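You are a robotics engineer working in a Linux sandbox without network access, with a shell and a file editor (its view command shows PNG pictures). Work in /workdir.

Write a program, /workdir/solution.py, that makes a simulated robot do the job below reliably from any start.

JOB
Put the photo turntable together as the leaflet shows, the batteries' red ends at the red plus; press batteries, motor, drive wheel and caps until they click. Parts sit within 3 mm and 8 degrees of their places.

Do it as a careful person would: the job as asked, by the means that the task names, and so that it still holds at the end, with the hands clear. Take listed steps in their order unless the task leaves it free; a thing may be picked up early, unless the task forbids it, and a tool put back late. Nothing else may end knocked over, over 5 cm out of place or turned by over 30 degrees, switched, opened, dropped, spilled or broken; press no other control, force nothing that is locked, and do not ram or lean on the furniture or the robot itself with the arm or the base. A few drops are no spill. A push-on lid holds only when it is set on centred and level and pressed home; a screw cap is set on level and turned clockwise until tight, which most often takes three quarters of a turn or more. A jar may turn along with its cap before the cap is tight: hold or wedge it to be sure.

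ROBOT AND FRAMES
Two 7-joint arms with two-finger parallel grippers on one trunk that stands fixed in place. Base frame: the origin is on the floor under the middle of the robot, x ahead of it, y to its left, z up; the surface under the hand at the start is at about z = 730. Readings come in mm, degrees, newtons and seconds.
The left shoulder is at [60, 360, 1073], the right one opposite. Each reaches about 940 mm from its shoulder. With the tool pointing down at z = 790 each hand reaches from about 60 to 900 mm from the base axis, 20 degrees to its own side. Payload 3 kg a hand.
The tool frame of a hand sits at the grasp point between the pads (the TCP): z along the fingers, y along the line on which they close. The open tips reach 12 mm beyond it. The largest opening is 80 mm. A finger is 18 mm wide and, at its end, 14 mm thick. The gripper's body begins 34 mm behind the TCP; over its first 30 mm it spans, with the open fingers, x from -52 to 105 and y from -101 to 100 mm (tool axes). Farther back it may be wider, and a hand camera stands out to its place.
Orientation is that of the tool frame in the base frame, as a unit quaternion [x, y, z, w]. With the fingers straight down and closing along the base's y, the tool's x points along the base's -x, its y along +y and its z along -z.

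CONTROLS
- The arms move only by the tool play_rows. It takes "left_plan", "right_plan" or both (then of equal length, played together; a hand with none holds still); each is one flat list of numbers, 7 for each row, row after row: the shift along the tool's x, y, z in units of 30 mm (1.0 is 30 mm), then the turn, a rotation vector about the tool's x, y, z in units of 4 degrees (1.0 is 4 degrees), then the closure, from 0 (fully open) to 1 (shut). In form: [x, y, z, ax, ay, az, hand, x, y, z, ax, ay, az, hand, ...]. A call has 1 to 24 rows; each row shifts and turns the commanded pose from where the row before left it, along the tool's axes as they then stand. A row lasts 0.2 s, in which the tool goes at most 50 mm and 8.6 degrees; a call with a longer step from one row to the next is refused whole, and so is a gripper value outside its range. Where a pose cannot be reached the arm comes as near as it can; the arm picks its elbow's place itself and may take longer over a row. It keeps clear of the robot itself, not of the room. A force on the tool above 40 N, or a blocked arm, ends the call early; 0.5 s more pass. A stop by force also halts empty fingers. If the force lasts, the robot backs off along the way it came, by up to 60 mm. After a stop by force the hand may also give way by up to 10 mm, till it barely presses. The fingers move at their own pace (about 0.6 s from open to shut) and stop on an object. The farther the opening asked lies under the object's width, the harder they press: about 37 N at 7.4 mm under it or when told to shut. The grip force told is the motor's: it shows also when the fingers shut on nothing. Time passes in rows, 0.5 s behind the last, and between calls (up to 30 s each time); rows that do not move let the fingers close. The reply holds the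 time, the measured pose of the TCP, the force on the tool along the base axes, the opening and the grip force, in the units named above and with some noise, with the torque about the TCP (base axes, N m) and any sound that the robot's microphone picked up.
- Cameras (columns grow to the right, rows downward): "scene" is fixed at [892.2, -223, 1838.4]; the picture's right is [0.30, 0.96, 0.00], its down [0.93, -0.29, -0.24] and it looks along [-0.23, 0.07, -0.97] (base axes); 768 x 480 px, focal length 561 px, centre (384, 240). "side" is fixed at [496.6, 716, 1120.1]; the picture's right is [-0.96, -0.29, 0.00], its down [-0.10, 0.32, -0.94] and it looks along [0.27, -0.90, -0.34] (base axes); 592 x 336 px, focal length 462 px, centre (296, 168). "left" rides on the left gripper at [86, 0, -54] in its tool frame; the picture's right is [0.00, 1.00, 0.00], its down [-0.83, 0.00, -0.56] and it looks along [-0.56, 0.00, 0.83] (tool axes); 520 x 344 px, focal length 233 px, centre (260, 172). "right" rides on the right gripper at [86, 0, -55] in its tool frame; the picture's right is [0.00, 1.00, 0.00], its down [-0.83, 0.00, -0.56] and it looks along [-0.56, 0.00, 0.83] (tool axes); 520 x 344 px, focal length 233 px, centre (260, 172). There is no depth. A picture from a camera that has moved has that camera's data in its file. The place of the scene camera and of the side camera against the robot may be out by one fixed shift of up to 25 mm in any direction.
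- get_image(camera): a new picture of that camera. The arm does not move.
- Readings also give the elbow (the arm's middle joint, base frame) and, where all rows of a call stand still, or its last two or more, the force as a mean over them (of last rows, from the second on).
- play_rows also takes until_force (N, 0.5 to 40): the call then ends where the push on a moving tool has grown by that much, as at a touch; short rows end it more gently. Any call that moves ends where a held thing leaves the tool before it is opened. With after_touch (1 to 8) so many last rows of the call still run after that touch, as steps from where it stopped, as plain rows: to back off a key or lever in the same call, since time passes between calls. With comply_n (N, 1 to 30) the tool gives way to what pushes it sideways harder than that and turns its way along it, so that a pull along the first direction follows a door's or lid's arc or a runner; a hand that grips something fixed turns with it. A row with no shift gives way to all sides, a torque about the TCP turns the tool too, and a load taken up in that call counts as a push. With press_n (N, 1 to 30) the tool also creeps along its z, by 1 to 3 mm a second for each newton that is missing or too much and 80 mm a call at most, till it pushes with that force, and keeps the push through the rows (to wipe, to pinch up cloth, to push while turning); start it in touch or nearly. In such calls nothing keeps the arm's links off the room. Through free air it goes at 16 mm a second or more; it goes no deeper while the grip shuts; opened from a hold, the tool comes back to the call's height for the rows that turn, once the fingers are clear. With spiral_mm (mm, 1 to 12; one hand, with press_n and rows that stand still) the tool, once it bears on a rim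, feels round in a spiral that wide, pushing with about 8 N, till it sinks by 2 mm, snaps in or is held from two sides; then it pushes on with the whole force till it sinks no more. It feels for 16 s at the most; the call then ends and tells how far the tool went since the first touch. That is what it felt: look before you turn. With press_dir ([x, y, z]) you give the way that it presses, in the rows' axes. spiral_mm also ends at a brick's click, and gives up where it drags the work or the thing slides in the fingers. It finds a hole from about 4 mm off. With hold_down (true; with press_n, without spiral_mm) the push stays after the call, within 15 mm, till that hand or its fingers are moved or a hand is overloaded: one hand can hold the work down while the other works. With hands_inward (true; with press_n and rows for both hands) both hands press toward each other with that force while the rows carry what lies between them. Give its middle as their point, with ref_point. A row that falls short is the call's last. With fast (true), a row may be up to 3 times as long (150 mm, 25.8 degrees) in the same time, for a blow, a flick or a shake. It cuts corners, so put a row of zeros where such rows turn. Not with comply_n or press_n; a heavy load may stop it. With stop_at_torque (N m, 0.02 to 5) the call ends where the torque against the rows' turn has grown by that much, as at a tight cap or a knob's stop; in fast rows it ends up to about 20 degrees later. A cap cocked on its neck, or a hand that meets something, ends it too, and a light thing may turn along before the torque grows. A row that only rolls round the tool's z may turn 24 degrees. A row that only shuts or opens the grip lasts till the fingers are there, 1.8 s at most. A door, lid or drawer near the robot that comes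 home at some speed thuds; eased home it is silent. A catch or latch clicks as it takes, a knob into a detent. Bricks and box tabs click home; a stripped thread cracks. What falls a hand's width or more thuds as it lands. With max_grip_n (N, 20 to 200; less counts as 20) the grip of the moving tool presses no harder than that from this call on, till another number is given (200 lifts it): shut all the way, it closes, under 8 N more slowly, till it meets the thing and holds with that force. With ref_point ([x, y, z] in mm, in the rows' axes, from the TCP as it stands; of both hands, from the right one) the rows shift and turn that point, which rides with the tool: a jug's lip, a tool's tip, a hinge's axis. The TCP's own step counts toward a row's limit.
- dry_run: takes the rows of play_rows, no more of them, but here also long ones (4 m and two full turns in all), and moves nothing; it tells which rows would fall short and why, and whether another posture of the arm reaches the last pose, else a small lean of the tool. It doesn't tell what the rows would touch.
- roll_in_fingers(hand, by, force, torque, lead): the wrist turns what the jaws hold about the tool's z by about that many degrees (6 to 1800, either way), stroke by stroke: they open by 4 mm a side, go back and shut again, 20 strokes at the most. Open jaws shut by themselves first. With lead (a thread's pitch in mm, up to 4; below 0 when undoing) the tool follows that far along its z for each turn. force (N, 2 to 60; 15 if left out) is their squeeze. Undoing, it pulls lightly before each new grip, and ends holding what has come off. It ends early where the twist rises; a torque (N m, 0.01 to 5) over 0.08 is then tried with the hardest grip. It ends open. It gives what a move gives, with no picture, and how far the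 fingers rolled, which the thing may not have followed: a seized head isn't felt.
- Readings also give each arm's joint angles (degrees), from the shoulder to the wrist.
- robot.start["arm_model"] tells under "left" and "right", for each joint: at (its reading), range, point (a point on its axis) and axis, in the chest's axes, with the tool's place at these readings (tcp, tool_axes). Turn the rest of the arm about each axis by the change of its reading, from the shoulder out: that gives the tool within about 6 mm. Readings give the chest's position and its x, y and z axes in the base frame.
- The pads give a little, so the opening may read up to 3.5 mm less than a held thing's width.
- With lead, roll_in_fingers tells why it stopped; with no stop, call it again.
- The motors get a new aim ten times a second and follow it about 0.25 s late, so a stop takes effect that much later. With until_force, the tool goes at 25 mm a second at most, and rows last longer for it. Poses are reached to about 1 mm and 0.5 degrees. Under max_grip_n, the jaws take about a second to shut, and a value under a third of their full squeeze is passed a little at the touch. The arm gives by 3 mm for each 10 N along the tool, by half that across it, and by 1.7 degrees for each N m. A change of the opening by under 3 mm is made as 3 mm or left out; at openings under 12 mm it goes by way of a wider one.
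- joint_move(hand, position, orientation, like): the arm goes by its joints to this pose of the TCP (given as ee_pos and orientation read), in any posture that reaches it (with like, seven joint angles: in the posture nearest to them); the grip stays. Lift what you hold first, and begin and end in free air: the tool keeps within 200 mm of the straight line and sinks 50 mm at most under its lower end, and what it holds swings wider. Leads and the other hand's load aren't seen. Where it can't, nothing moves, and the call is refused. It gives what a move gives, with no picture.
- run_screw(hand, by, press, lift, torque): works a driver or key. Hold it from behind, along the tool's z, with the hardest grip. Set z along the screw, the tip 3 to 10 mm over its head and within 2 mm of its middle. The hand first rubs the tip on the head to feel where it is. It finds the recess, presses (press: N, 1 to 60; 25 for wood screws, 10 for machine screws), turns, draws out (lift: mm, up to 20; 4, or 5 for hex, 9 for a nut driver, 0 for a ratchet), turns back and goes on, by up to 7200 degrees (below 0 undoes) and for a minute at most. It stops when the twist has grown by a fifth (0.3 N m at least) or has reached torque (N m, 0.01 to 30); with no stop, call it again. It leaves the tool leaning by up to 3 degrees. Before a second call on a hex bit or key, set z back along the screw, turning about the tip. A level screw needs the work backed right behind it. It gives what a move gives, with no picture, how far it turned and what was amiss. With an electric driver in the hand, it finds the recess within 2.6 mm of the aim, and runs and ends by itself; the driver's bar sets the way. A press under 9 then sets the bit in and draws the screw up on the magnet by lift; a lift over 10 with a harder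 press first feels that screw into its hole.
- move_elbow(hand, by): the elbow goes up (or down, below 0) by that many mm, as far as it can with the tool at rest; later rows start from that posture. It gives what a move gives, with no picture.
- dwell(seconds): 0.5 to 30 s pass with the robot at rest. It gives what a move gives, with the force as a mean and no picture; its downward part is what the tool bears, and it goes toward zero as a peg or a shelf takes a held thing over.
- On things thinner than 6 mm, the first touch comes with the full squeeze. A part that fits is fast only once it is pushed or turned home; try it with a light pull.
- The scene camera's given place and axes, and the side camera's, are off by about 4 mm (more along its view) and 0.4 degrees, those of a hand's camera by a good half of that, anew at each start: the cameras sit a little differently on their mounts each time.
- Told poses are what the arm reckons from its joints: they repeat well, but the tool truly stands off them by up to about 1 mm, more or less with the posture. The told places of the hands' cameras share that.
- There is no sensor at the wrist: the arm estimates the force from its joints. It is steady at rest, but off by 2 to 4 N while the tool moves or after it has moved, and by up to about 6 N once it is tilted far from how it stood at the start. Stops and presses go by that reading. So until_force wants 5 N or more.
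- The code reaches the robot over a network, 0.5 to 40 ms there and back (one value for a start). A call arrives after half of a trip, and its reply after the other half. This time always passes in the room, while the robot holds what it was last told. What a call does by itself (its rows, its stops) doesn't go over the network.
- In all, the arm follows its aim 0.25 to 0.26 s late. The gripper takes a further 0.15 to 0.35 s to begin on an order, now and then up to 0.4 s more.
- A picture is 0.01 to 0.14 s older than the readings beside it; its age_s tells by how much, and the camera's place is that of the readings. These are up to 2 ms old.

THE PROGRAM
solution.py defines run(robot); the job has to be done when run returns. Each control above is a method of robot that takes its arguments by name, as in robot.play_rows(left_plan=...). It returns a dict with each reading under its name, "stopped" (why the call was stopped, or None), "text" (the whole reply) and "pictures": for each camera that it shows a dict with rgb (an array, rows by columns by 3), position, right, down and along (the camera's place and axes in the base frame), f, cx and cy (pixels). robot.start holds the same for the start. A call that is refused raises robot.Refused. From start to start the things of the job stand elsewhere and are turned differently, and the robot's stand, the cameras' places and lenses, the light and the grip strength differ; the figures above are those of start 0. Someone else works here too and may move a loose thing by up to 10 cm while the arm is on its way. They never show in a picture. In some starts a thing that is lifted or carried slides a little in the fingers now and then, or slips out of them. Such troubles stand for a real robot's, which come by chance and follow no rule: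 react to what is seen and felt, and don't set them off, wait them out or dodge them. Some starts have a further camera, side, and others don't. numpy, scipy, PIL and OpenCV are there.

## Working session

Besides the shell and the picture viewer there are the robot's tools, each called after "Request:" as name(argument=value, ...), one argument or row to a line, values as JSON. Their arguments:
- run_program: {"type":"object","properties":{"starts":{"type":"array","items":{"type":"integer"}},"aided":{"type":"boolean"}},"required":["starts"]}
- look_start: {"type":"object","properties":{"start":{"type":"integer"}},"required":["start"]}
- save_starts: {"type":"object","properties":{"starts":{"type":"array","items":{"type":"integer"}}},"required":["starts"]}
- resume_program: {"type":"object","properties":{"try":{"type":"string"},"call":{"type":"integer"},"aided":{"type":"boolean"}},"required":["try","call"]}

Start 0 reads:
time: 0.0
left_ee_pos: [628.2, 158.2, 1031.1]
left_orientation: [0.0, 1.0, 0.0, 0.0]
left_force: [0.0, 0.0, 0.0]
left_ft_torque: [0.0, 0.0, 0.0]
left_gripper_width: 80.0
left_grip_force: 0.0
left_joint angles: [16.3, 11.5, 3.4, 109.7, -0.8, 58.8, 20.1]
left_elbow: [197.0, 315.0, 1366.0]
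right_ee_pos: [534.5, -378.9, 1056.6]
right_orientation: [0.0, 1.0, 0.0, 0.0]
right_force: [0.0, 0.0, 0.0]
right_ft_torque: [0.0, 0.0, 0.0]
right_gripper_width: 80.0
right_grip_force: 0.0
right_joint angles: [-2.2, -11.4, -0.1, 133.7, 0.0, 57.7, -2.3]
right_elbow: [78.0, -360.9, 1399.2]
chest position: [-0.0, -0.2, 1073.3]
chest axes: [[1.0, 0.0, 0.0], [0.0, 1.0, 0.0], [0.0, 0.0, 1.0]]
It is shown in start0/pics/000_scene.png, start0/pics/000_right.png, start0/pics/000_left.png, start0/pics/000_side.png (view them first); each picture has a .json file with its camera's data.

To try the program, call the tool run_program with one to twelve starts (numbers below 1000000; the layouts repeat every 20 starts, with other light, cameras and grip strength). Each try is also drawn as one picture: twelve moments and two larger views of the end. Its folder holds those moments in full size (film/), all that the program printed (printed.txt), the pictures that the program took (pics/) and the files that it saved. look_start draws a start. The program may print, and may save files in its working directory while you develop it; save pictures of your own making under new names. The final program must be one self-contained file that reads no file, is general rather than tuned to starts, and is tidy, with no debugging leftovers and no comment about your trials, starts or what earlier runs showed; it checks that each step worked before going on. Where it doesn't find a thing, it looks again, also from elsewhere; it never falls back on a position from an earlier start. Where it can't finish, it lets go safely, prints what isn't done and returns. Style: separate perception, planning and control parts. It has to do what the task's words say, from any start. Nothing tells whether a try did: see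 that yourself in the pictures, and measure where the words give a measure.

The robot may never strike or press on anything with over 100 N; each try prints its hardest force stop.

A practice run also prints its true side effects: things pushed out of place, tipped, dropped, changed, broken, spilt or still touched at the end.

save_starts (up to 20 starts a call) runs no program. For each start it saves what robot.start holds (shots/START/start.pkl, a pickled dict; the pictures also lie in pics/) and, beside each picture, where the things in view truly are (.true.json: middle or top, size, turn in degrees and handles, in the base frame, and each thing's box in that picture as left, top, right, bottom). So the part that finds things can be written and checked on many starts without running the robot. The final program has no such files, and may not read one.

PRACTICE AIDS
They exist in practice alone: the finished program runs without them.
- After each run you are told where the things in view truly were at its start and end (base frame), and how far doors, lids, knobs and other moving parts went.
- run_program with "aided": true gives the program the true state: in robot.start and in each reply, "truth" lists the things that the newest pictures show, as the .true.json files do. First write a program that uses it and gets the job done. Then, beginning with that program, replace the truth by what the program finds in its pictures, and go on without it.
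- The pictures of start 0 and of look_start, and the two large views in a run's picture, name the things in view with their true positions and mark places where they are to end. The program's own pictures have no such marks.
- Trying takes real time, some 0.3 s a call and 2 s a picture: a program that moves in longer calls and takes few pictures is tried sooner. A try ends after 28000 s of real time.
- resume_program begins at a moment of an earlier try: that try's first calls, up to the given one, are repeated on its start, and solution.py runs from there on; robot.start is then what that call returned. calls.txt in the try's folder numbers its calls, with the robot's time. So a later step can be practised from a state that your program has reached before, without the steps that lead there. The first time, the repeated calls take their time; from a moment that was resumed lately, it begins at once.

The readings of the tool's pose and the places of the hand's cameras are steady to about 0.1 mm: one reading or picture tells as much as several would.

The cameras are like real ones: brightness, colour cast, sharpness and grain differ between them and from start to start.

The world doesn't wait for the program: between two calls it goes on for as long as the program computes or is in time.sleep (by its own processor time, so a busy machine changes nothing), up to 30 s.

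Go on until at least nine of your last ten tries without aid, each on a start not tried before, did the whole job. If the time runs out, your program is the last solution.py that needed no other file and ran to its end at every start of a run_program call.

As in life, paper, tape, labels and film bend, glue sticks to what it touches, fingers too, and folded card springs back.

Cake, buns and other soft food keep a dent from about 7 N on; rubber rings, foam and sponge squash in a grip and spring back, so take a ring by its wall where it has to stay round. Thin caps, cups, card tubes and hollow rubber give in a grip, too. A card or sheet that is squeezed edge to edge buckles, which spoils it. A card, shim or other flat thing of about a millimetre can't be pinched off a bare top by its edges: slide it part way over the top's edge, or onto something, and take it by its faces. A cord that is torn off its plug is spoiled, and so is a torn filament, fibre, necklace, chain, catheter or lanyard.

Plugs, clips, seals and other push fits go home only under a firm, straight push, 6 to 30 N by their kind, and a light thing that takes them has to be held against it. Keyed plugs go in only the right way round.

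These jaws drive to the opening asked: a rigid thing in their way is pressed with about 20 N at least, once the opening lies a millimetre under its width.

```bash
cd /workdir; ls -laR . | head -60; for f in start0/pics/*.json; do echo $f; cat $f; echo; done; nproc; free -g; python3 -V; python3 -c "import cv2, scipy, numpy; print(cv2.__version__, scipy.__version__, numpy.__version__)"
```

```text
.:
total 16
drwxr-xr-x  4 agent agent 4096 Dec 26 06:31 .
drwxr-xr-x 22 root  root  4096 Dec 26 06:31 ..
drwxr-xr-x  2 agent agent 4096 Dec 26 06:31 pics
drwxr-xr-x  3 agent agent 4096 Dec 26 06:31 start0

./pics:
total 8
drwxr-xr-x 2 agent agent 4096 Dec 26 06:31 .
drwxr-xr-x 4 agent agent 4096 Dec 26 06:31 ..

./start0:
total 12
drwxr-xr-x 3 agent agent 4096 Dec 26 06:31 .
drwxr-xr-x 4 agent agent 4096 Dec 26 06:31 ..
drwxr-xr-x 2 agent agent 4096 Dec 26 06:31 pics

./start0/pics:
total 1400
drwxr-xr-x 2 agent agent   4096 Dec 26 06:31 .
drwxr-xr-x 3 agent agent   4096 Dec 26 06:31 ..
-rw-r--r-- 1 agent agent    194 Jan  1  1970 000_left.json
-rw-r--r-- 1 agent agent 271309 Jan  1  1970 000_left.png
-rw-r--r-- 1 agent agent    194 Jan  1  1970 000_right.json
-rw-r--r-- 1 agent agent 271879 Jan  1  1970 000_right.png
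-rw-r--r-- 1 agent agent    195 Jan  1  1970 000_scene.json
-rw-r--r-- 1 agent agent 552828 Jan  1  1970 000_scene.png
-rw-r--r-- 1 agent agent    197 Jan  1  1970 000_side.json
-rw-r--r-- 1 agent agent 306155 Jan  1  1970 000_side.png
start0/pics/000_left.json
{"position": [542.6, 158.6, 1085.9], "right": [0.001, 1.0, -0.0001], "down": [0.8266, -0.0008, 0.5628], "along": [0.5628, -0.0007, -0.8266], "f": 233.3, "cx": 260.0, "cy": 172.0, "age_s": 0.093}
start0/pics/000_right.json
{"position": [448.6, -379.7, 1110.4], "right": [0.0006, 1.0, -0.0001], "down": [0.827, -0.0004, 0.5623], "along": [0.5623, -0.0005, -0.827], "f": 233.3, "cx": 260.0, "cy": 172.0, "age_s": 0.106}
start0/pics/000_scene.json
{"position": [892.2, -223.0, 1838.4], "right": [0.2964, 0.9551, 0.0], "down": [0.9279, -0.288, -0.2368], "along": [-0.2262, 0.0702, -0.9716], "f": 560.6, "cx": 384.0, "cy": 240.0, "age_s": 0.121}
start0/pics/000_side.json
{"position": [496.6, 716.0, 1120.1], "right": [-0.9567, -0.2909, 0.0], "down": [-0.0981, 0.3225, -0.9415], "along": [0.2739, -0.9007, -0.3371], "f": 461.6, "cx": 296.0, "cy": 168.0, "age_s": 0.087}
2
               total        used        free      shared  buff/cache   available
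Mem:               3           0           3           0           0           3
Swap:              0           0           0
Python 3.13.15
4.12.0 1.16.1 2.3.5
```

View /workdir/start0/pics/000_scene.png

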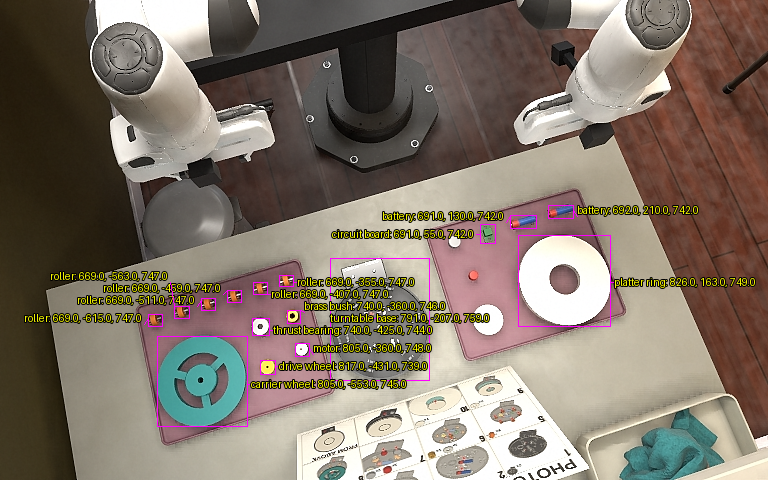

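View /workdir/start0/pics/000_right.png

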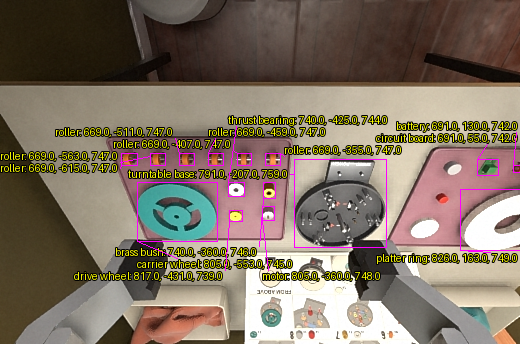

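View /workdir/start0/pics/000_left.png

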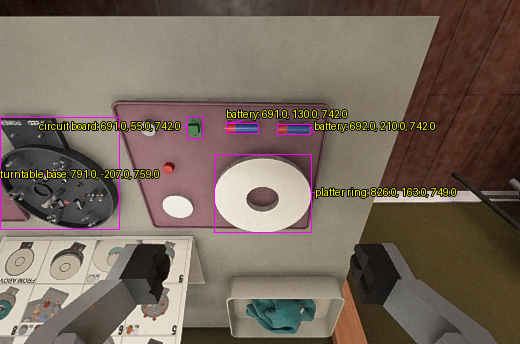

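View /workdir/start0/pics/000_side.png

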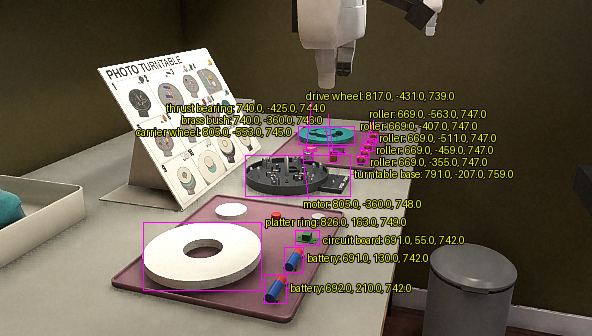

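Request:
save_starts(
  starts=[0,1,2,3,4,5,6,7,8,9,10,11,12,13,14,15,16,17,18,19],
)

```text
shots/0: start.pkl, pics/000_scene.true.json, pics/000_right.true.json, pics/000_left.true.json, pics/000_side.true.json
shots/1: start.pkl, pics/000_scene.true.json, pics/000_right.true.json, pics/000_left.true.json, pics/000_side.true.json
shots/2: start.pkl, pics/000_scene.true.json, pics/000_right.true.json, pics/000_left.true.json, pics/000_side.true.json
shots/3: start.pkl, pics/000_scene.true.json, pics/000_right.true.json, pics/000_left.true.json, pics/000_side.true.json
shots/4: start.pkl, pics/000_scene.true.json, pics/000_right.true.json, pics/000_left.true.json, pics/000_side.true.json
shots/5: start.pkl, pics/000_scene.true.json, pics/000_right.true.json, pics/000_left.true.json, pics/000_side.true.json
shots/6: start.pkl, pics/000_scene.true.json, pics/000_right.true.json, pics/000_left.true.json, pics/000_side.true.json
shots/7: start.pkl, pics/000_scene.true.json, pics/000_right.true.json, pics/000_left.true.json, pics/000_side.true.json
shots/8: start.pkl, pics/000_scene.true.json, pics/000_right.true.json, pics/000_left.true.json, pics/000_side.true.json
shots/9: start.pkl, pics/000_scene.true.json, pics/000_right.true.json, pics/000_left.true.json, pics/000_side.true.json
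shots/10: start.pkl, pics/000_scene.true.json, pics/000_right.true.json, pics/000_left.true.json, pics/000_side.true.json
shots/11: start.pkl, pics/000_scene.true.json, pics/000_right.true.json, pics/000_left.true.json, pics/000_side.true.json
shots/12: start.pkl, pics/000_scene.true.json, pics/000_right.true.json, pics/000_left.true.json, pics/000_side.true.json
shots/13: start.pkl, pics/000_scene.true.json, pics/000_right.true.json, pics/000_left.true.json, pics/000_side.true.json
shots/14: start.pkl, pics/000_scene.true.json, pics/000_right.true.json, pics/000_left.true.json, pics/000_side.true.json
shots/15: start.pkl, pics/000_scene.true.json, pics/000_right.true.json, pics/000_left.true.json, pics/000_side.true.json
shots/16: start.pkl, pics/000_scene.true.json, pics/000_right.true.json, pics/000_left.true.json, pics/000_side.true.json
shots/17: start.pkl, pics/000_scene.true.json, pics/000_right.true.json, pics/000_left.true.json, pics/000_side.true.json
shots/18: start.pkl, pics/000_scene.true.json, pics/000_right.true.json, pics/000_left.true.json, pics/000_side.true.json
shots/19: start.pkl, pics/000_scene.true.json, pics/000_right.true.json, pics/000_left.true.json, pics/000_side.true.json
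```

Request:
look_start(
  start=1,
)

```text
time: 0.0
left_ee_pos: [614.5, 131.2, 1050.6]
left_orientation: [0.0, 1.0, 0.0, 0.0]
left_force: [0.0, 0.0, 0.0]
left_ft_torque: [0.0, 0.0, 0.0]
left_gripper_width: 80.0
left_grip_force: 0.2
left_joint angles: [17.9, 9.9, 4.8, 108.9, -0.9, 61.3, 23.1]
left_elbow: [187.0, 311.9, 1370.1]
right_ee_pos: [427.9, -369.5, 1021.2]
right_orientation: [0.0, 1.0, 0.0, 0.0]
right_force: [0.0, 0.0, 0.0]
right_ft_torque: [0.0, 0.0, 0.0]
right_gripper_width: 80.0
right_grip_force: 0.1
right_joint angles: [-2.3, -28.4, 0.9, 154.9, 0.5, 53.5, -1.8]
right_elbow: [-18.1, -355.9, 1390.0]
chest position: [0.0, 0.0, 1073.0]
chest axes: [[1.0, 0.0, 0.0], [0.0, 1.0, 0.0], [0.0, 0.0, 1.0]]
pictures: runs/002_start1/pics/000_scene.png, runs/002_start1/pics/000_right.png, runs/002_start1/pics/000_left.png, runs/002_start1/pics/000_side.png
```

```bash
cd /workdir; ls -R shots/0 runs; cat shots/0/pics/000_scene.true.json; echo; python3 -c "
import pickle
d=pickle.load(open('shots/0/start.pkl','rb'))
for k,v in d.items():
    if k=='pictures':
        for c,p in v.items(): print(c,{a:(b if a!='rgb' else b.shape) for a,b in p.items()})
    else: print(k,repr(v))
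"
```

```text
runs:
002_start1

runs/002_start1:
pics

runs/002_start1/pics:
000_left.json
000_left.png
000_right.json
000_right.png
000_scene.json
000_scene.png
000_side.json
000_side.png

shots/0:
pics
start.pkl

shots/0/pics:
000_left.json
000_left.png
000_left.true.json
000_right.json
000_right.png
000_right.true.json
000_scene.json
000_scene.png
000_scene.true.json
000_side.json
000_side.png
000_side.true.json
{"time_s": 0.0, "things": [{"name": "turntable base", "centre": [791.0, -207.0, 759.0], "size": [188.0, 230.0, 58.0], "yaw": -91.0, "tilt": 0, "foot_top_z": [730.0, 788.0], "box": [330, 258, 429, 380]}, {"name": "roller", "centre": [669.0, -355.0, 747.0], "size": [26.0, 22.0, 22.0], "yaw": -90.0, "tilt": 15, "foot_top_z": [733.0, 760.0], "box": [279, 275, 293, 286]}, {"name": "roller", "centre": [669.0, -407.0, 747.0], "size": [26.0, 22.0, 22.0], "yaw": -90.0, "tilt": 15, "foot_top_z": [733.0, 760.0], "box": [253, 282, 267, 294]}, {"name": "roller", "centre": [669.0, -459.0, 747.0], "size": [26.0, 22.0, 22.0], "yaw": -90.0, "tilt": 15, "foot_top_z": [733.0, 760.0], "box": [227, 290, 241, 302]}, {"name": "roller", "centre": [669.0, -511.0, 747.0], "size": [26.0, 22.0, 22.0], "yaw": -90.0, "tilt": 15, "foot_top_z": [733.0, 760.0], "box": [201, 298, 215, 310]}, {"name": "roller", "centre": [669.0, -563.0, 747.0], "size": [26.0, 22.0, 22.0], "yaw": -90.0, "tilt": 15, "foot_top_z": [733.0, 760.0], "box": [174, 306, 189, 318]}, {"name": "roller", "centre": [669.0, -615.0, 747.0], "size": [26.0, 22.0, 22.0], "yaw": -90.0, "tilt": 15, "foot_top_z": [733.0, 760.0], "box": [148, 314, 162, 326]}, {"name": "circuit board", "centre": [691.0, 55.0, 742.0], "size": [20.0, 36.0, 14.0], "yaw": -91.0, "tilt": 0, "foot_top_z": [735.0, 749.0], "box": [480, 224, 495, 243]}, {"name":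 "brass bush", "centre": [740.0, -360.0, 746.0], "size": [22.0, 22.0, 22.0], "yaw": -90.0, "tilt": 0, "foot_top_z": [735.0, 757.0], "box": [287, 310, 300, 323]}, {"name": "thrust bearing", "centre": [740.0, -425.0, 744.0], "size": [32.0, 32.0, 6.0], "yaw": -90.0, "tilt": 0, "foot_top_z": [741.0, 747.0], "box": [252, 318, 269, 335]}, {"name": "carrier wheel", "centre": [805.0, -553.0, 745.0], "size": [164.0, 164.0, 21.0], "yaw": -90.0, "tilt": 0, "foot_top_z": [735.0, 756.0], "box": [157, 336, 247, 426]}, {"name": "platter ring", "centre": [826.0, 163.0, 749.0], "size": [176.0, 176.0, 14.0], "yaw": -91.0, "tilt": 0, "foot_top_z": [742.0, 756.0], "box": [518, 235, 610, 326]}, {"name": "battery", "centre": [692.0, 210.0, 742.0], "size": [50.0, 14.0, 15.0], "yaw": -91.0, "tilt": 4, "foot_top_z": [734.0, 750.0], "box": [548, 205, 573, 218]}, {"name": "battery", "centre": [691.0, 130.0, 742.0], "size": [50.0, 14.0, 15.0], "yaw": -91.0, "tilt": 4, "foot_top_z": [734.0, 750.0], "box": [510, 215, 536, 228]}, {"name": "motor", "centre": [805.0, -360.0, 748.0], "size": [24.0, 24.0, 26.0], "yaw": -90.0, "tilt": 0, "foot_top_z": [735.0, 761.0], "box": [295, 343, 309, 356]}, {"name": "drive wheel", "centre": [817.0, -431.0, 739.0], "size": [26.0, 26.0, 8.0], "yaw": 5.0, "tilt": 0, "foot_top_z": [735.0, 743.0], "box": [260, 360, 275, 374]}]}
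stopped None
text 'time: 0.0\nleft_ee_pos: [628.2, 158.2, 1031.1]\nleft_orientation: [0.0, 1.0, 0.0, 0.0]\nleft_force: [0.0, 0.0, 0.0]\nleft_ft_torque: [0.0, 0.0, 0.0]\nleft_gripper_width: 80.0\nleft_grip_force: 0.0\nleft_joint angles: [16.3, 11.5, 3.4, 109.7, -0.8, 58.8, 20.1]\nleft_elbow: [197.0, 315.0, 1366.0]\nright_ee_pos: [534.5, -378.9, 1056.6]\nright_orientation: [0.0, 1.0, 0.0, 0.0]\nright_force: [0.0, 0.0, 0.0]\nright_ft_torque: [0.0, 0.0, 0.0]\nright_gripper_width: 80.0\nright_grip_force: 0.0\nright_joint angles: [-2.2, -11.4, -0.1, 133.7, 0.0, 57.7, -2.3]\nright_elbow: [78.0, -360.9, 1399.2]\nchest position: [-0.0, -0.2, 1073.3]\nchest axes: [[1.0, 0.0, 0.0], [0.0, 1.0, 0.0], [0.0, 0.0, 1.0]]'
time 0.0
left_ee_pos [628.2, 158.2, 1031.1]
left_orientation [0.0, 1.0, 0.0, 0.0]
left_force [0.0, 0.0, 0.0]
left_ft_torque [0.0, 0.0, 0.0]
left_gripper_width 80.0
left_grip_force 0.0
left_joint angles [16.3, 11.5, 3.4, 109.7, -0.8, 58.8, 20.1]
left_elbow [197.0, 315.0, 1366.0]
right_ee_pos [534.5, -378.9, 1056.6]
right_orientation [0.0, 1.0, 0.0, 0.0]
right_force [0.0, 0.0, 0.0]
right_ft_torque [0.0, 0.0, 0.0]
right_gripper_width 80.0
right_grip_force 0.0
right_joint angles [-2.2, -11.4, -0.1, 133.7, 0.0, 57.7, -2.3]
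right_elbow [78.0, -360.9, 1399.2]
chest position [-0.0, -0.2, 1073.3]
chest axes [[1.0, 0.0, 0.0], [0.0, 1.0, 0.0], [0.0, 0.0, 1.0]]
scene {'position': array([ 892.2, -223. , 1838.4]), 'right': array([0.2964, 0.9551, 0.    ]), 'down': array([ 0.9279, -0.288 , -0.2368]), 'along': array([-0.2262,  0.0702, -0.9716]), 'f': 560.6, 'cx': 384.0, 'cy': 240.0, 'age_s': 0.121, 'rgb': (480, 768, 3)}
right {'position': array([ 448.6, -379.7, 1110.4]), 'right': array([ 6.e-04,  1.e+00, -1.e-04]), 'down': array([ 8.270e-01, -4.000e-04,  5.623e-01]), 'along': array([ 5.623e-01, -5.000e-04, -8.270e-01]), 'f': 233.3, 'cx': 260.0, 'cy': 172.0, 'age_s': 0.106, 'rgb': (344, 520, 3)}
left {'position': array([ 542.6,  158.6, 1085.9]), 'right': array([ 1.e-03,  1.e+00, -1.e-04]), 'down': array([ 8.266e-01, -8.000e-04,  5.628e-01]), 'along': array([ 5.628e-01, -7.000e-04, -8.266e-01]), 'f': 233.3, 'cx': 260.0, 'cy': 172.0, 'age_s': 0.093, 'rgb': (344, 520, 3)}
side {'position': array([ 496.6,  716. , 1120.1]), 'right': array([-0.9567, -0.2909,  0.    ]), 'down': array([-0.0981,  0.3225, -0.9415]), 'along': array([ 0.2739, -0.9007, -0.3371]), 'f': 461.6, 'cx': 296.0, 'cy': 168.0, 'age_s': 0.087, 'rgb': (336, 592, 3)}
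arm_model {'left': {'at': [16.3, 11.52, 3.45, 109.68, -0.8, 58.8, 20.1], 'range': [[-164.0, 164.0], [-99.0, 99.0], [-164.0, 164.0], [6.0, 174.0], [-164.0, 164.0], [-33.0, 179.0], [-209.0, 119.0]], 'point': [[60.0, 360.0, 0.0], [60.0, 360.0, 0.0], [120.6, 342.3, 309.6], [196.6, 314.9, 293.2], [545.7, 188.4, 165.0], [545.7, 188.4, 165.0], [628.3, 158.1, 58.0]], 'axis': [[0.0, 0.0, -1.0], [0.2807, 0.9598, 0.0], [-0.1917, 0.0561, -0.9799], [0.3368, 0.9415, -0.012], [-0.8035, 0.294, 0.5177], [0.3436, 0.9391, -0.0001], [-0.0003, 0.0002, 1.0]], 'slides': [False, False, False, False, False, False, False], 'tcp': [628.4, 158.1, -42.0], 'tool_axes': [[-1.0, -0.0001, -0.0003], [-0.0001, 1.0, -0.0002], [0.0003, -0.0002, -1.0]]}, 'right': {'at': [-2.17, -11.42, -0.11, 133.72, -0.05, 57.72, -2.25], 'range': [[-164.0, 164.0], [-99.0, 99.0], [-164.0, 164.0], [6.0, 174.0], [-164.0, 164.0], [-33.0, 179.0], [-209.0, 119.0]], 'point': [[60.0, -360.0, 0.0], [60.0, -360.0, 0.0], [-2.5, -357.6, 309.7], [78.3, -360.8, 326.1], [446.7, -375.4, 190.6], [446.7, -375.4, 190.6], [534.6, -378.9, 83.6]], 'axis': [[0.0, 0.0, 1.0], [0.0378, 0.9993, 0.0], [-0.1978, 0.0075, 0.9802], [0.0397, 0.9992, 0.0004], [0.8446, -0.0333, -0.5343], [0.0392, 0.9992, -0.0003], [-0.0003, -0.0003, -1.0]], 'slides': [False, False, False, False, False, False, False], 'tcp': [534.6, -378.9, -16.4], 'tool_axes': [[-1.0, -0.0001, 0.0003], [-0.0001, 1.0, -0.0003], [-0.0003, -0.0003, -1.0]]}}
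```

View /workdir/runs/002_start1/pics/000_scene.png

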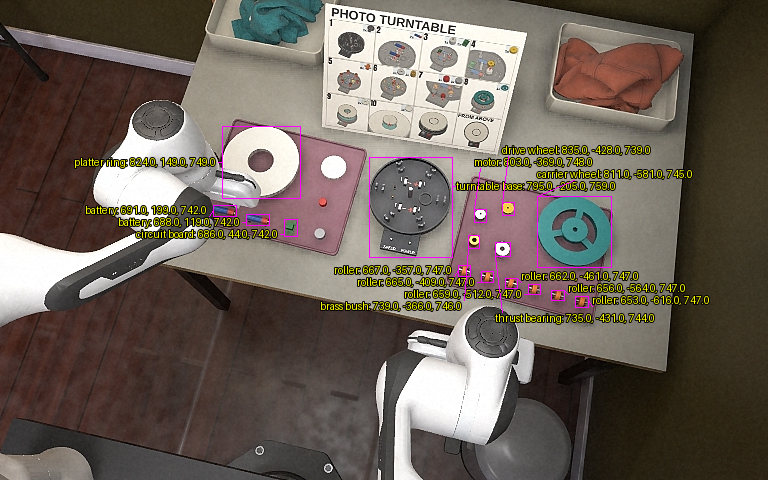

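```bash
cd /workdir; cat > /tmp/a.py <<'E'
import json,glob,pickle
import numpy as np
from PIL import Image
for s in range(20):
    T={}
    for f in sorted(glob.glob(f'shots/{s}/pics/*.true.json')):
        for t in json.load(open(f))['things']:
            T[(t['name'],tuple(t['centre']))]=t
    d=pickle.load(open(f'shots/{s}/start.pkl','rb'))
    print('==',s,list(d['pictures']),d['left_ee_pos'],d['right_ee_pos'],d['pictures']['scene']['position'],[ (round(p['f']),p['rgb'].shape) for p in d['pictures'].values()])
    print('; '.join(f"{k[0]} {int(k[1][0])},{int(k[1][1])},{int(k[1][2])} y{int(t['yaw'])}" for k,t in sorted(T.items())))
ims=[Image.open(f'shots/{s}/pics/000_scene.png') for s in range(20)]
for k in range(2):
    W=Image.new('RGB',(640*3,400*4))
    for i,im in enumerate(ims[k*10:k*10+10]): W.paste(im.resize((640,400)),((i%3)*640,(i//3)*400))
    W.save(f'pics/scenes{k}.png')
E
python3 /tmp/a.py
```

```text
== 0 ['scene', 'right', 'left', 'side'] [628.2, 158.2, 1031.1] [534.5, -378.9, 1056.6] [ 892.2 -223.  1838.4] [(561, (480, 768, 3)), (233, (344, 520, 3)), (233, (344, 520, 3)), (462, (336, 592, 3))]
battery 691,130,742 y-91; battery 692,210,742 y-91; brass bush 740,-360,746 y-90; carrier wheel 805,-553,745 y-90; circuit board 691,55,742 y-91; drive wheel 817,-431,739 y5; motor 805,-360,748 y-90; platter ring 826,163,749 y-91; roller 669,-615,747 y-90; roller 669,-563,747 y-90; roller 669,-511,747 y-90; roller 669,-459,747 y-90; roller 669,-407,747 y-90; roller 669,-355,747 y-90; thrust bearing 740,-425,744 y-90; turntable base 791,-207,759 y-91
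== 1 ['scene', 'right', 'left', 'side'] [614.5, 131.2, 1050.6] [427.9, -369.5, 1021.2] [ 245.5 -278.4 2153. ] [(659, (480, 768, 3)), (233, (344, 520, 3)), (233, (344, 520, 3)), (462, (336, 592, 3))]
battery 688,119,742 y-92; battery 691,199,742 y-92; brass bush 739,-366,746 y-93; carrier wheel 811,-581,745 y22; circuit board 686,44,742 y-92; drive wheel 835,-428,739 y-57; motor 803,-369,748 y-93; platter ring 824,149,749 y-92; roller 653,-616,747 y-93; roller 656,-564,747 y-93; roller 659,-512,747 y-93; roller 662,-461,747 y-93; roller 665,-409,747 y-93; roller 667,-357,747 y-93; thrust bearing 735,-431,744 y-93; turntable base 795,-205,759 y-90
== 2 ['scene', 'right', 'left', 'side'] [654.3, 168.4, 980.4] [495.8, -303.5, 1052.0] [ 751.8 -284.1 1874.8] [(636, (480, 768, 3)), (233, (344, 520, 3)), (233, (344, 520, 3)), (462, (336, 592, 3))]
battery 677,119,742 y-92; battery 679,199,742 y-92; brass bush 740,-360,746 y-90; carrier wheel 828,-557,745 y-74; circuit board 675,44,742 y-92; drive wheel 843,-420,739 y119; motor 805,-360,748 y-90; platter ring 833,157,749 y81; roller 669,-615,747 y-90; roller 669,-563,747 y-90; roller 669,-511,747 y-90; roller 669,-459,747 y-90; roller 669,-407,747 y-90; roller 669,-355,747 y-90; thrust bearing 740,-425,744 y-90; turntable base 785,-200,759 y-90
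== 3 ['scene', 'right', 'left', 'side'] [478.1, 82.2, 1049.7] [294.0, -708.6, 1000.5] [ 349.4  -79.6 1880.9] [(659, (480, 768, 3)), (233, (344, 520, 3)), (233, (344, 520, 3)), (400, (336, 592, 3))]
battery 676,132,742 y-92; battery 679,212,742 y-92; brass bush 744,-357,746 y-91; carrier wheel 838,-588,745 y-133; circuit board 675,57,742 y-92; drive wheel 808,-423,739 y-91; motor 809,-358,748 y-91; platter ring 811,162,749 y-92; roller 668,-611,747 y-91; roller 669,-559,747 y-91; roller 670,-507,747 y-91; roller 671,-455,747 y-91; roller 672,-403,747 y-91; roller 672,-351,747 y-91; thrust bearing 743,-422,744 y-91; turntable base 785,-200,759 y-90
== 4 ['scene', 'right', 'left', 'side'] [481.3, 60.5, 985.4] [520.7, -460.9, 1028.1] [ 461.6  626.  1441. ] [(606, (480, 768, 3)), (233, (344, 520, 3)), (233, (344, 520, 3)), (462, (336, 592, 3))]
battery 675,125,742 y-94; battery 680,205,742 y-94; brass bush 734,-362,746 y-95; carrier wheel 802,-579,745 y118; circuit board 671,50,742 y-94; drive wheel 793,-432,739 y-95; motor 798,-367,748 y-95; platter ring 849,159,749 y34; roller 642,-610,747 y-95; roller 646,-558,747 y-95; roller 650,-506,747 y-95; roller 654,-454,747 y-95; roller 658,-403,747 y-95; roller 663,-351,747 y-95; thrust bearing 728,-426,744 y-95; turntable base 785,-200,759 y-90
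== 5 ['scene', 'right', 'left', 'side'] [479.8, 70.5, 1040.4] [410.6, -336.8, 1068.6] [ 517.2 -194.3 1854.6] [(597, (480, 768, 3)), (233, (344, 520, 3)), (233, (344, 520, 3)), (462, (336, 592, 3))]
battery 668,115,742 y-90; battery 668,195,742 y-90; brass bush 740,-360,746 y-90; carrier wheel 805,-553,745 y-90; circuit board 670,40,742 y-90; drive wheel 840,-419,739 y83; motor 805,-360,748 y-90; platter ring 847,126,749 y172; roller 669,-615,747 y-90; roller 669,-563,747 y-90; roller 669,-511,747 y-90; roller 669,-459,747 y-90; roller 669,-407,747 y-90; roller 669,-355,747 y-90; thrust bearing 740,-425,744 y-90; turntable base 785,-200,759 y-90
== 6 ['scene', 'right', 'left', 'side'] [606.2, 112.2, 1068.9] [489.8, -310.3, 1024.8] [ 273.2  477.6 1441.3] [(659, (480, 768, 3)), (233, (344, 520, 3)), (233, (344, 520, 3)), (353, (336, 592, 3))]
battery 690,123,742 y-93; battery 694,203,742 y-93; brass bush 740,-360,746 y-90; carrier wheel 805,-553,745 y-90; circuit board 688,48,742 y-93; drive wheel 805,-425,739 y-90; motor 805,-360,748 y-90; platter ring 826,152,749 y-93; roller 669,-615,747 y-90; roller 669,-563,747 y-90; roller 669,-511,747 y-90; roller 669,-459,747 y-90; roller 669,-407,747 y-90; roller 669,-355,747 y-90; thrust bearing 740,-425,744 y-90; turntable base 785,-200,759 y-90
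== 7 ['scene', 'right', 'left', 'side'] [515.3, 122.9, 1001.2] [506.2, -311.0, 1005.7] [ 468.   -75.8 1836.1] [(659, (480, 768, 3)), (233, (344, 520, 3)), (233, (344, 520, 3)), (462, (336, 592, 3))]
battery 685,190,742 y-87; battery 689,110,742 y-87; brass bush 740,-360,746 y-90; carrier wheel 829,-577,745 y-179; circuit board 695,35,742 y-87; drive wheel 839,-423,739 y-166; motor 805,-360,748 y-90; platter ring 822,152,749 y-87; roller 669,-615,747 y-90; roller 669,-563,747 y-90; roller 669,-511,747 y-90; roller 669,-459,747 y-90; roller 669,-407,747 y-90; roller 669,-355,747 y-90; thrust bearing 740,-425,744 y-90; turntable base 785,-200,759 y-90
== 8 ['scene', 'right', 'left', 'side'] [614.7, 101.0, 1077.5] [452.8, -411.6, 1035.8] [1081.5  766.  1621.4] [(659, (480, 768, 3)), (233, (344, 520, 3)), (233, (344, 520, 3)), (461, (336, 592, 3))]
battery 676,143,742 y-87; battery 681,63,742 y-87; brass bush 702,-420,746 y-86; carrier wheel 757,-618,745 y-177; circuit board 686,-12,742 y-87; drive wheel 810,-483,739 y134; motor 767,-416,748 y-86; platter ring 813,105,749 y-87; roller 630,-419,747 y-86; roller 634,-471,747 y-86; roller 637,-523,747 y-86; roller 640,-575,747 y-86; roller 644,-627,747 y-86; roller 647,-679,747 y-86; thrust bearing 706,-485,744 y-86; turntable base 778,-256,759 y-92
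== 9 ['scene', 'right', 'left', 'side'] [482.4, 50.9, 973.1] [530.6, -455.0, 983.0] [ 298.   299.8 1664.4] [(547, (480, 768, 3)), (233, (344, 520, 3)), (233, (344, 520, 3)), (401, (336, 592, 3))]
battery 670,191,742 y-86; battery 676,111,742 y-86; brass bush 740,-360,746 y-90; carrier wheel 805,-553,745 y-90; circuit board 684,36,742 y-86; drive wheel 848,-426,739 y127; motor 805,-360,748 y-90; platter ring 833,159,749 y110; roller 669,-615,747 y-90; roller 669,-563,747 y-90; roller 669,-511,747 y-90; roller 669,-459,747 y-90; roller 669,-407,747 y-90; roller 669,-355,747 y-90; thrust bearing 740,-425,744 y-90; turntable base 785,-200,759 y-90
== 10 ['scene', 'right', 'left', 'side'] [546.1, 126.4, 1011.6] [507.9, -389.7, 978.6] [ 469.6 -229.1 1838.3] [(659, (480, 768, 3)), (233, (344, 520, 3)), (233, (344, 520, 3)), (462, (336, 592, 3))]
battery 680,129,742 y-91; battery 681,209,742 y-91; brass bush 717,-366,746 y-88; carrier wheel 799,-550,745 y5; circuit board 681,54,742 y-91; drive wheel 822,-427,739 y178; motor 782,-363,748 y-88; platter ring 815,162,749 y-91; roller 646,-363,747 y-88; roller 647,-415,747 y-88; roller 649,-467,747 y-88; roller 651,-519,747 y-88; roller 653,-571,747 y-88; roller 655,-623,747 y-88; thrust bearing 720,-431,744 y-88; turntable base 789,-195,759 y-92
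== 11 ['scene', 'right', 'left', 'side'] [536.6, 74.5, 993.0] [541.8, -415.4, 968.4] [ 329.   286.9 1693.8] [(556, (480, 768, 3)), (233, (344, 520, 3)), (233, (344, 520, 3)), (380, (336, 592, 3))]
battery 692,191,742 y-89; battery 693,111,742 y-89; brass bush 738,-354,746 y-90; carrier wheel 810,-587,745 y44; circuit board 696,36,742 y-89; drive wheel 835,-441,739 y91; motor 803,-355,748 y-90; platter ring 849,155,749 y13; roller 665,-609,747 y-90; roller 666,-557,747 y-90; roller 666,-505,747 y-90; roller 666,-453,747 y-90; roller 667,-401,747 y-90; roller 667,-349,747 y-90; thrust bearing 738,-419,744 y-90; turntable base 781,-201,759 y-92
== 12 ['scene', 'right', 'left', 'side'] [479.4, 71.8, 1009.9] [269.4, -724.1, 1025.5] [ 375.2  343.5 1679.2] [(568, (480, 768, 3)), (233, (344, 520, 3)), (233, (344, 520, 3)), (429, (336, 592, 3))]
battery 688,70,742 y-91; battery 689,150,742 y-91; brass bush 725,-410,746 y-90; carrier wheel 816,-614,745 y-112; circuit board 688,-5,742 y-91; drive wheel 790,-475,739 y-90; motor 790,-410,748 y-90; platter ring 823,102,749 y-91; roller 653,-406,747 y-90; roller 654,-562,747 y-90; roller 654,-510,747 y-90; roller 654,-458,747 y-90; roller 655,-666,747 y-90; roller 655,-614,747 y-90; thrust bearing 725,-475,744 y-90; turntable base 779,-250,759 y-90
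== 13 ['scene', 'right', 'left', 'side'] [682.6, 149.2, 1021.5] [567.3, -403.7, 1003.1] [1247.   803.4 1530.5] [(659, (480, 768, 3)), (233, (344, 520, 3)), (233, (344, 520, 3)), (462, (336, 592, 3))]
battery 698,126,742 y-91; battery 699,206,742 y-91; brass bush 709,-371,746 y-86; carrier wheel 824,-571,745 y-90; circuit board 698,51,742 y-91; drive wheel 775,-455,739 y-105; motor 773,-366,748 y-86; platter ring 833,159,749 y-91; roller 637,-371,747 y-86; roller 641,-423,747 y-86; roller 644,-475,747 y-86; roller 648,-526,747 y-86; roller 652,-578,747 y-86; roller 655,-630,747 y-86; thrust bearing 713,-436,744 y-86; turntable base 785,-200,759 y-90
== 14 ['scene', 'right', 'left', 'side'] [592.7, 123.0, 982.9] [411.3, -371.8, 1034.4] [ 317.6 -325.6 1801.3] [(567, (480, 768, 3)), (233, (344, 520, 3)), (233, (344, 520, 3)), (462, (336, 592, 3))]
battery 688,118,742 y-92; battery 691,198,742 y-92; brass bush 731,-360,746 y-88; carrier wheel 834,-582,745 y19; circuit board 687,43,742 y-92; drive wheel 798,-422,739 y-88; motor 796,-357,748 y-88; platter ring 824,148,749 y-92; roller 659,-358,747 y-88; roller 661,-410,747 y-88; roller 663,-461,747 y-88; roller 665,-513,747 y-88; roller 667,-565,747 y-88; roller 669,-617,747 y-88; thrust bearing 733,-425,744 y-88; turntable base 785,-200,759 y-90
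== 15 ['scene', 'right', 'left', 'side'] [480.9, 65.2, 990.9] [438.5, -330.1, 1077.2] [1047.3  822.  1615.1] [(659, (480, 768, 3)), (233, (344, 520, 3)), (233, (344, 520, 3)), (462, (336, 592, 3))]
battery 686,121,742 y-94; battery 692,201,742 y-94; brass bush 739,-358,746 y-94; carrier wheel 815,-582,745 y22; circuit board 683,46,742 y-94; drive wheel 800,-428,739 y-94; motor 804,-363,748 y-94; platter ring 843,135,749 y89; roller 651,-608,747 y-94; roller 654,-556,747 y-94; roller 658,-504,747 y-94; roller 661,-452,747 y-94; roller 665,-400,747 y-94; roller 669,-348,747 y-94; thrust bearing 735,-423,744 y-94; turntable base 785,-200,759 y-90
== 16 ['scene', 'right', 'left', 'side'] [480.4, 68.1, 1009.0] [508.3, -459.4, 1019.2] [ 514.3  664.2 1385.3] [(600, (480, 768, 3)), (233, (344, 520, 3)), (233, (344, 520, 3)), (462, (336, 592, 3))]
battery 668,115,742 y-90; battery 668,195,742 y-90; brass bush 724,-359,746 y-86; carrier wheel 838,-582,745 y-45; circuit board 670,40,742 y-90; drive wheel 793,-420,739 y-86; motor 788,-355,748 y-86; platter ring 842,156,749 y-42; roller 652,-360,747 y-86; roller 656,-411,747 y-86; roller 659,-463,747 y-86; roller 663,-515,747 y-86; roller 667,-567,747 y-86; roller 671,-619,747 y-86; thrust bearing 728,-424,744 y-86; turntable base 782,-197,759 y-90
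== 17 ['scene', 'right', 'left', 'side'] [644.9, 28.3, 1066.4] [536.3, -403.5, 1063.8] [1004.9 -294.7 1800.9] [(659, (480, 768, 3)), (233, (344, 520, 3)), (233, (344, 520, 3)), (462, (336, 592, 3))]
battery 684,78,742 y-93; battery 688,157,742 y-93; brass bush 740,-410,746 y-90; carrier wheel 805,-603,745 y-90; circuit board 681,3,742 y-93; drive wheel 854,-475,739 y127; motor 805,-410,748 y-90; platter ring 820,105,749 y-93; roller 669,-665,747 y-90; roller 669,-613,747 y-90; roller 669,-561,747 y-90; roller 669,-509,747 y-90; roller 669,-457,747 y-90; roller 669,-405,747 y-90; thrust bearing 740,-475,744 y-90; turntable base 790,-255,759 y-87
== 18 ['scene', 'right', 'left', 'side'] [531.3, 36.0, 1022.0] [557.3, -393.5, 1076.3] [ 594.6 -183.3 1818.8] [(659, (480, 768, 3)), (233, (344, 520, 3)), (233, (344, 520, 3)), (420, (336, 592, 3))]
battery 668,115,742 y-90; battery 668,195,742 y-90; brass bush 740,-360,746 y-90; carrier wheel 805,-553,745 y-90; circuit board 670,40,742 y-90; drive wheel 805,-425,739 y-90; motor 805,-360,748 y-90; platter ring 793,117,748 y86; roller 669,-615,747 y-90; roller 669,-563,747 y-90; roller 669,-511,747 y-90; roller 669,-459,747 y-90; roller 669,-407,747 y-90; roller 669,-355,747 y-90; thrust bearing 740,-425,744 y-90; turntable base 785,-200,759 y-90
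== 19 ['scene', 'right', 'left', 'side'] [519.0, 113.0, 1024.4] [460.5, -295.7, 1066.3] [ 463.  -128.  1856.3] [(659, (480, 768, 3)), (233, (344, 520, 3)), (233, (344, 520, 3)), (462, (336, 592, 3))]
battery 668,115,742 y-90; battery 668,195,742 y-90; brass bush 740,-360,746 y-90; carrier wheel 805,-553,745 y-90; circuit board 670,40,742 y-90; drive wheel 805,-425,739 y-90; motor 805,-360,748 y-90; platter ring 834,157,749 y163; roller 669,-615,747 y-90; roller 669,-563,747 y-90; roller 669,-511,747 y-90; roller 669,-459,747 y-90; roller 669,-407,747 y-90; roller 669,-355,747 y-90; thrust bearing 740,-425,744 y-90; turntable base 790,-205,759 y-91
```

View /workdir/pics/scenes0.png

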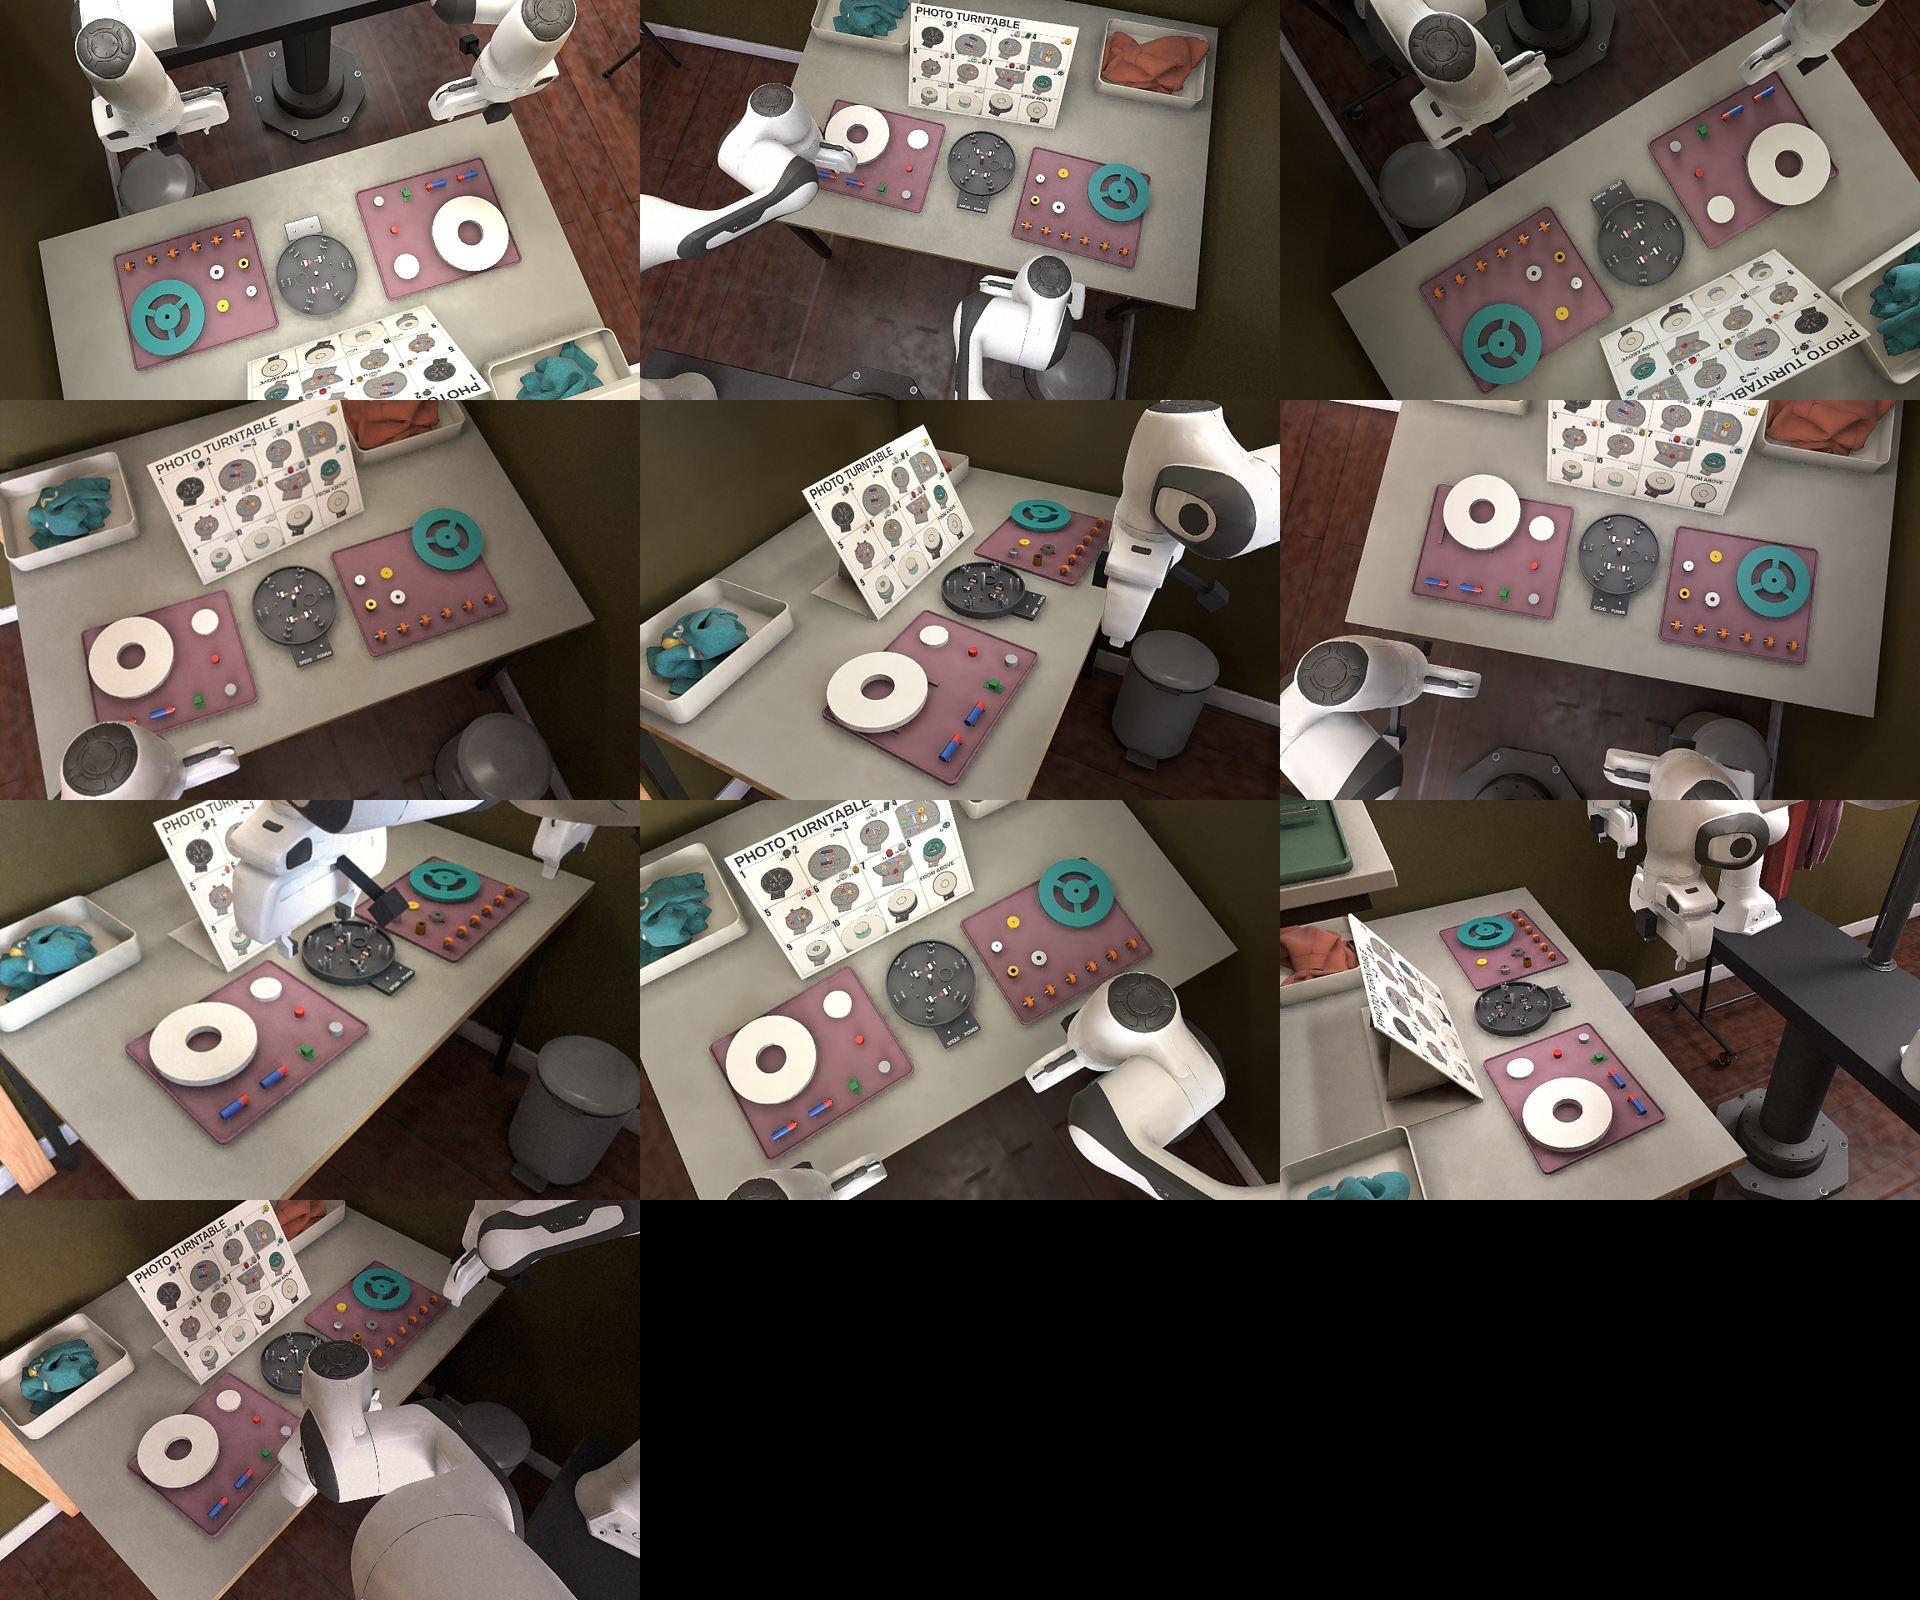

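```bash
mkdir -p /workdir/dev && cd /workdir && cat > dev/lib0.py <<'E'
import numpy as np, math, pickle
from scipy.spatial.transform import Rotation as Rot
DOWN = np.diag([-1.0, 1.0, -1.0])
def rz(d): return Rot.from_euler('z', d, degrees=True).as_matrix()
def ry(d): return Rot.from_euler('y', d, degrees=True).as_matrix()
def rx(d): return Rot.from_euler('x', d, degrees=True).as_matrix()
def down(yaw=0.0, pitch=0.0): return rz(yaw) @ ry(-pitch) @ DOWN
class Arm:
    def __init__(s, robot, name, st):
        s.robot, s.name, s.st = robot, name, st
        s.closure = 0.0
    @property
    def pos(s): return np.array(s.st['r'][s.name+'_ee_pos'], float)
    @property
    def R(s): return Rot.from_quat(s.st['r'][s.name+'_orientation']).as_matrix()
    @property
    def force(s): return np.array(s.st['r'][s.name+'_force'], float)
    @property
    def width(s): return s.st['r'][s.name+'_gripper_width']
    def rows(s, p0, R0, p1, R1, step=40.0, turn=8.0):
        rv = Rot.from_matrix(R0.T @ R1).as_rotvec()
        n = max(1, math.ceil(np.linalg.norm(p1-p0)/step), math.ceil(np.degrees(np.linalg.norm(rv))/turn))
        out = []
        for i in range(n):
            Ri = R0 @ Rot.from_rotvec(rv*i/n).as_matrix()
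            out.append([*(Ri.T @ (p1-p0)/n/30), *(np.degrees(rv)/n/4), s.closure])
        return out
    def play(s, rows, **kw):
        for i in range(0, len(rows), 24):
            r = s.robot.play_rows(**{s.name+'_plan': [float(x) for row in rows[i:i+24] for x in row]}, **kw)
            s.st['r'] = r
            if r['stopped']: print('STOP', r['stopped']); break
        return r
    def go(s, p, R=None, step=40.0, **kw):
        R = s.R if R is None else R
        return s.play(s.rows(s.pos, s.R, np.array(p, float), R, step), **kw)
    def grip(s, w, **kw):
        s.closure = 1 - w/80.0
        return s.play([[0]*6+[s.closure]], **kw)
    def look(s):
        r = s.robot.get_image(camera=s.name)
        return r
E
cat > dev/ex1.py <<'E'
def run(robot):
    st={'r':robot.start}
    L,R=Arm(robot,'left',st),Arm(robot,'right',st)
    def shot(a,p,Rm):
        r=a.go(p,Rm); print(p,'->',a.pos,np.degrees(Rot.from_matrix(Rm.T@a.R).as_rotvec()).round(2), r['time'], list(r['pictures']))
        r=a.look(); 
        return r
    r=shot(R,[780,-207,950],down()); print(r['text']); print(st['r']['text'])
    # leaflet
    for y in (-60,-170,-280):
        shot(R,[900,y,990],down(0,35))
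    for y in (-280,-170,-60):
        shot(R,[880,y,920],down(0,35))
    shot(R,[790,-207,880],down())
    shot(R,[800,-207,830],down())
    shot(R,[850,-207,830],down())
    shot(R,[850,-207,880],down(0,-20))
    shot(R,[790,-207,900],down())
    shot(R,[790,-400,830],down())
    shot(R,[690,-400,810],down())
    shot(R,[830,-560,830],down())
    shot(L,[700,60,830],down())
    shot(L,[800,20,830],down())
    shot(L,[800,160,830],down())
E
cat dev/lib0.py dev/ex1.py > solution.py
```

```text
(no output)
```

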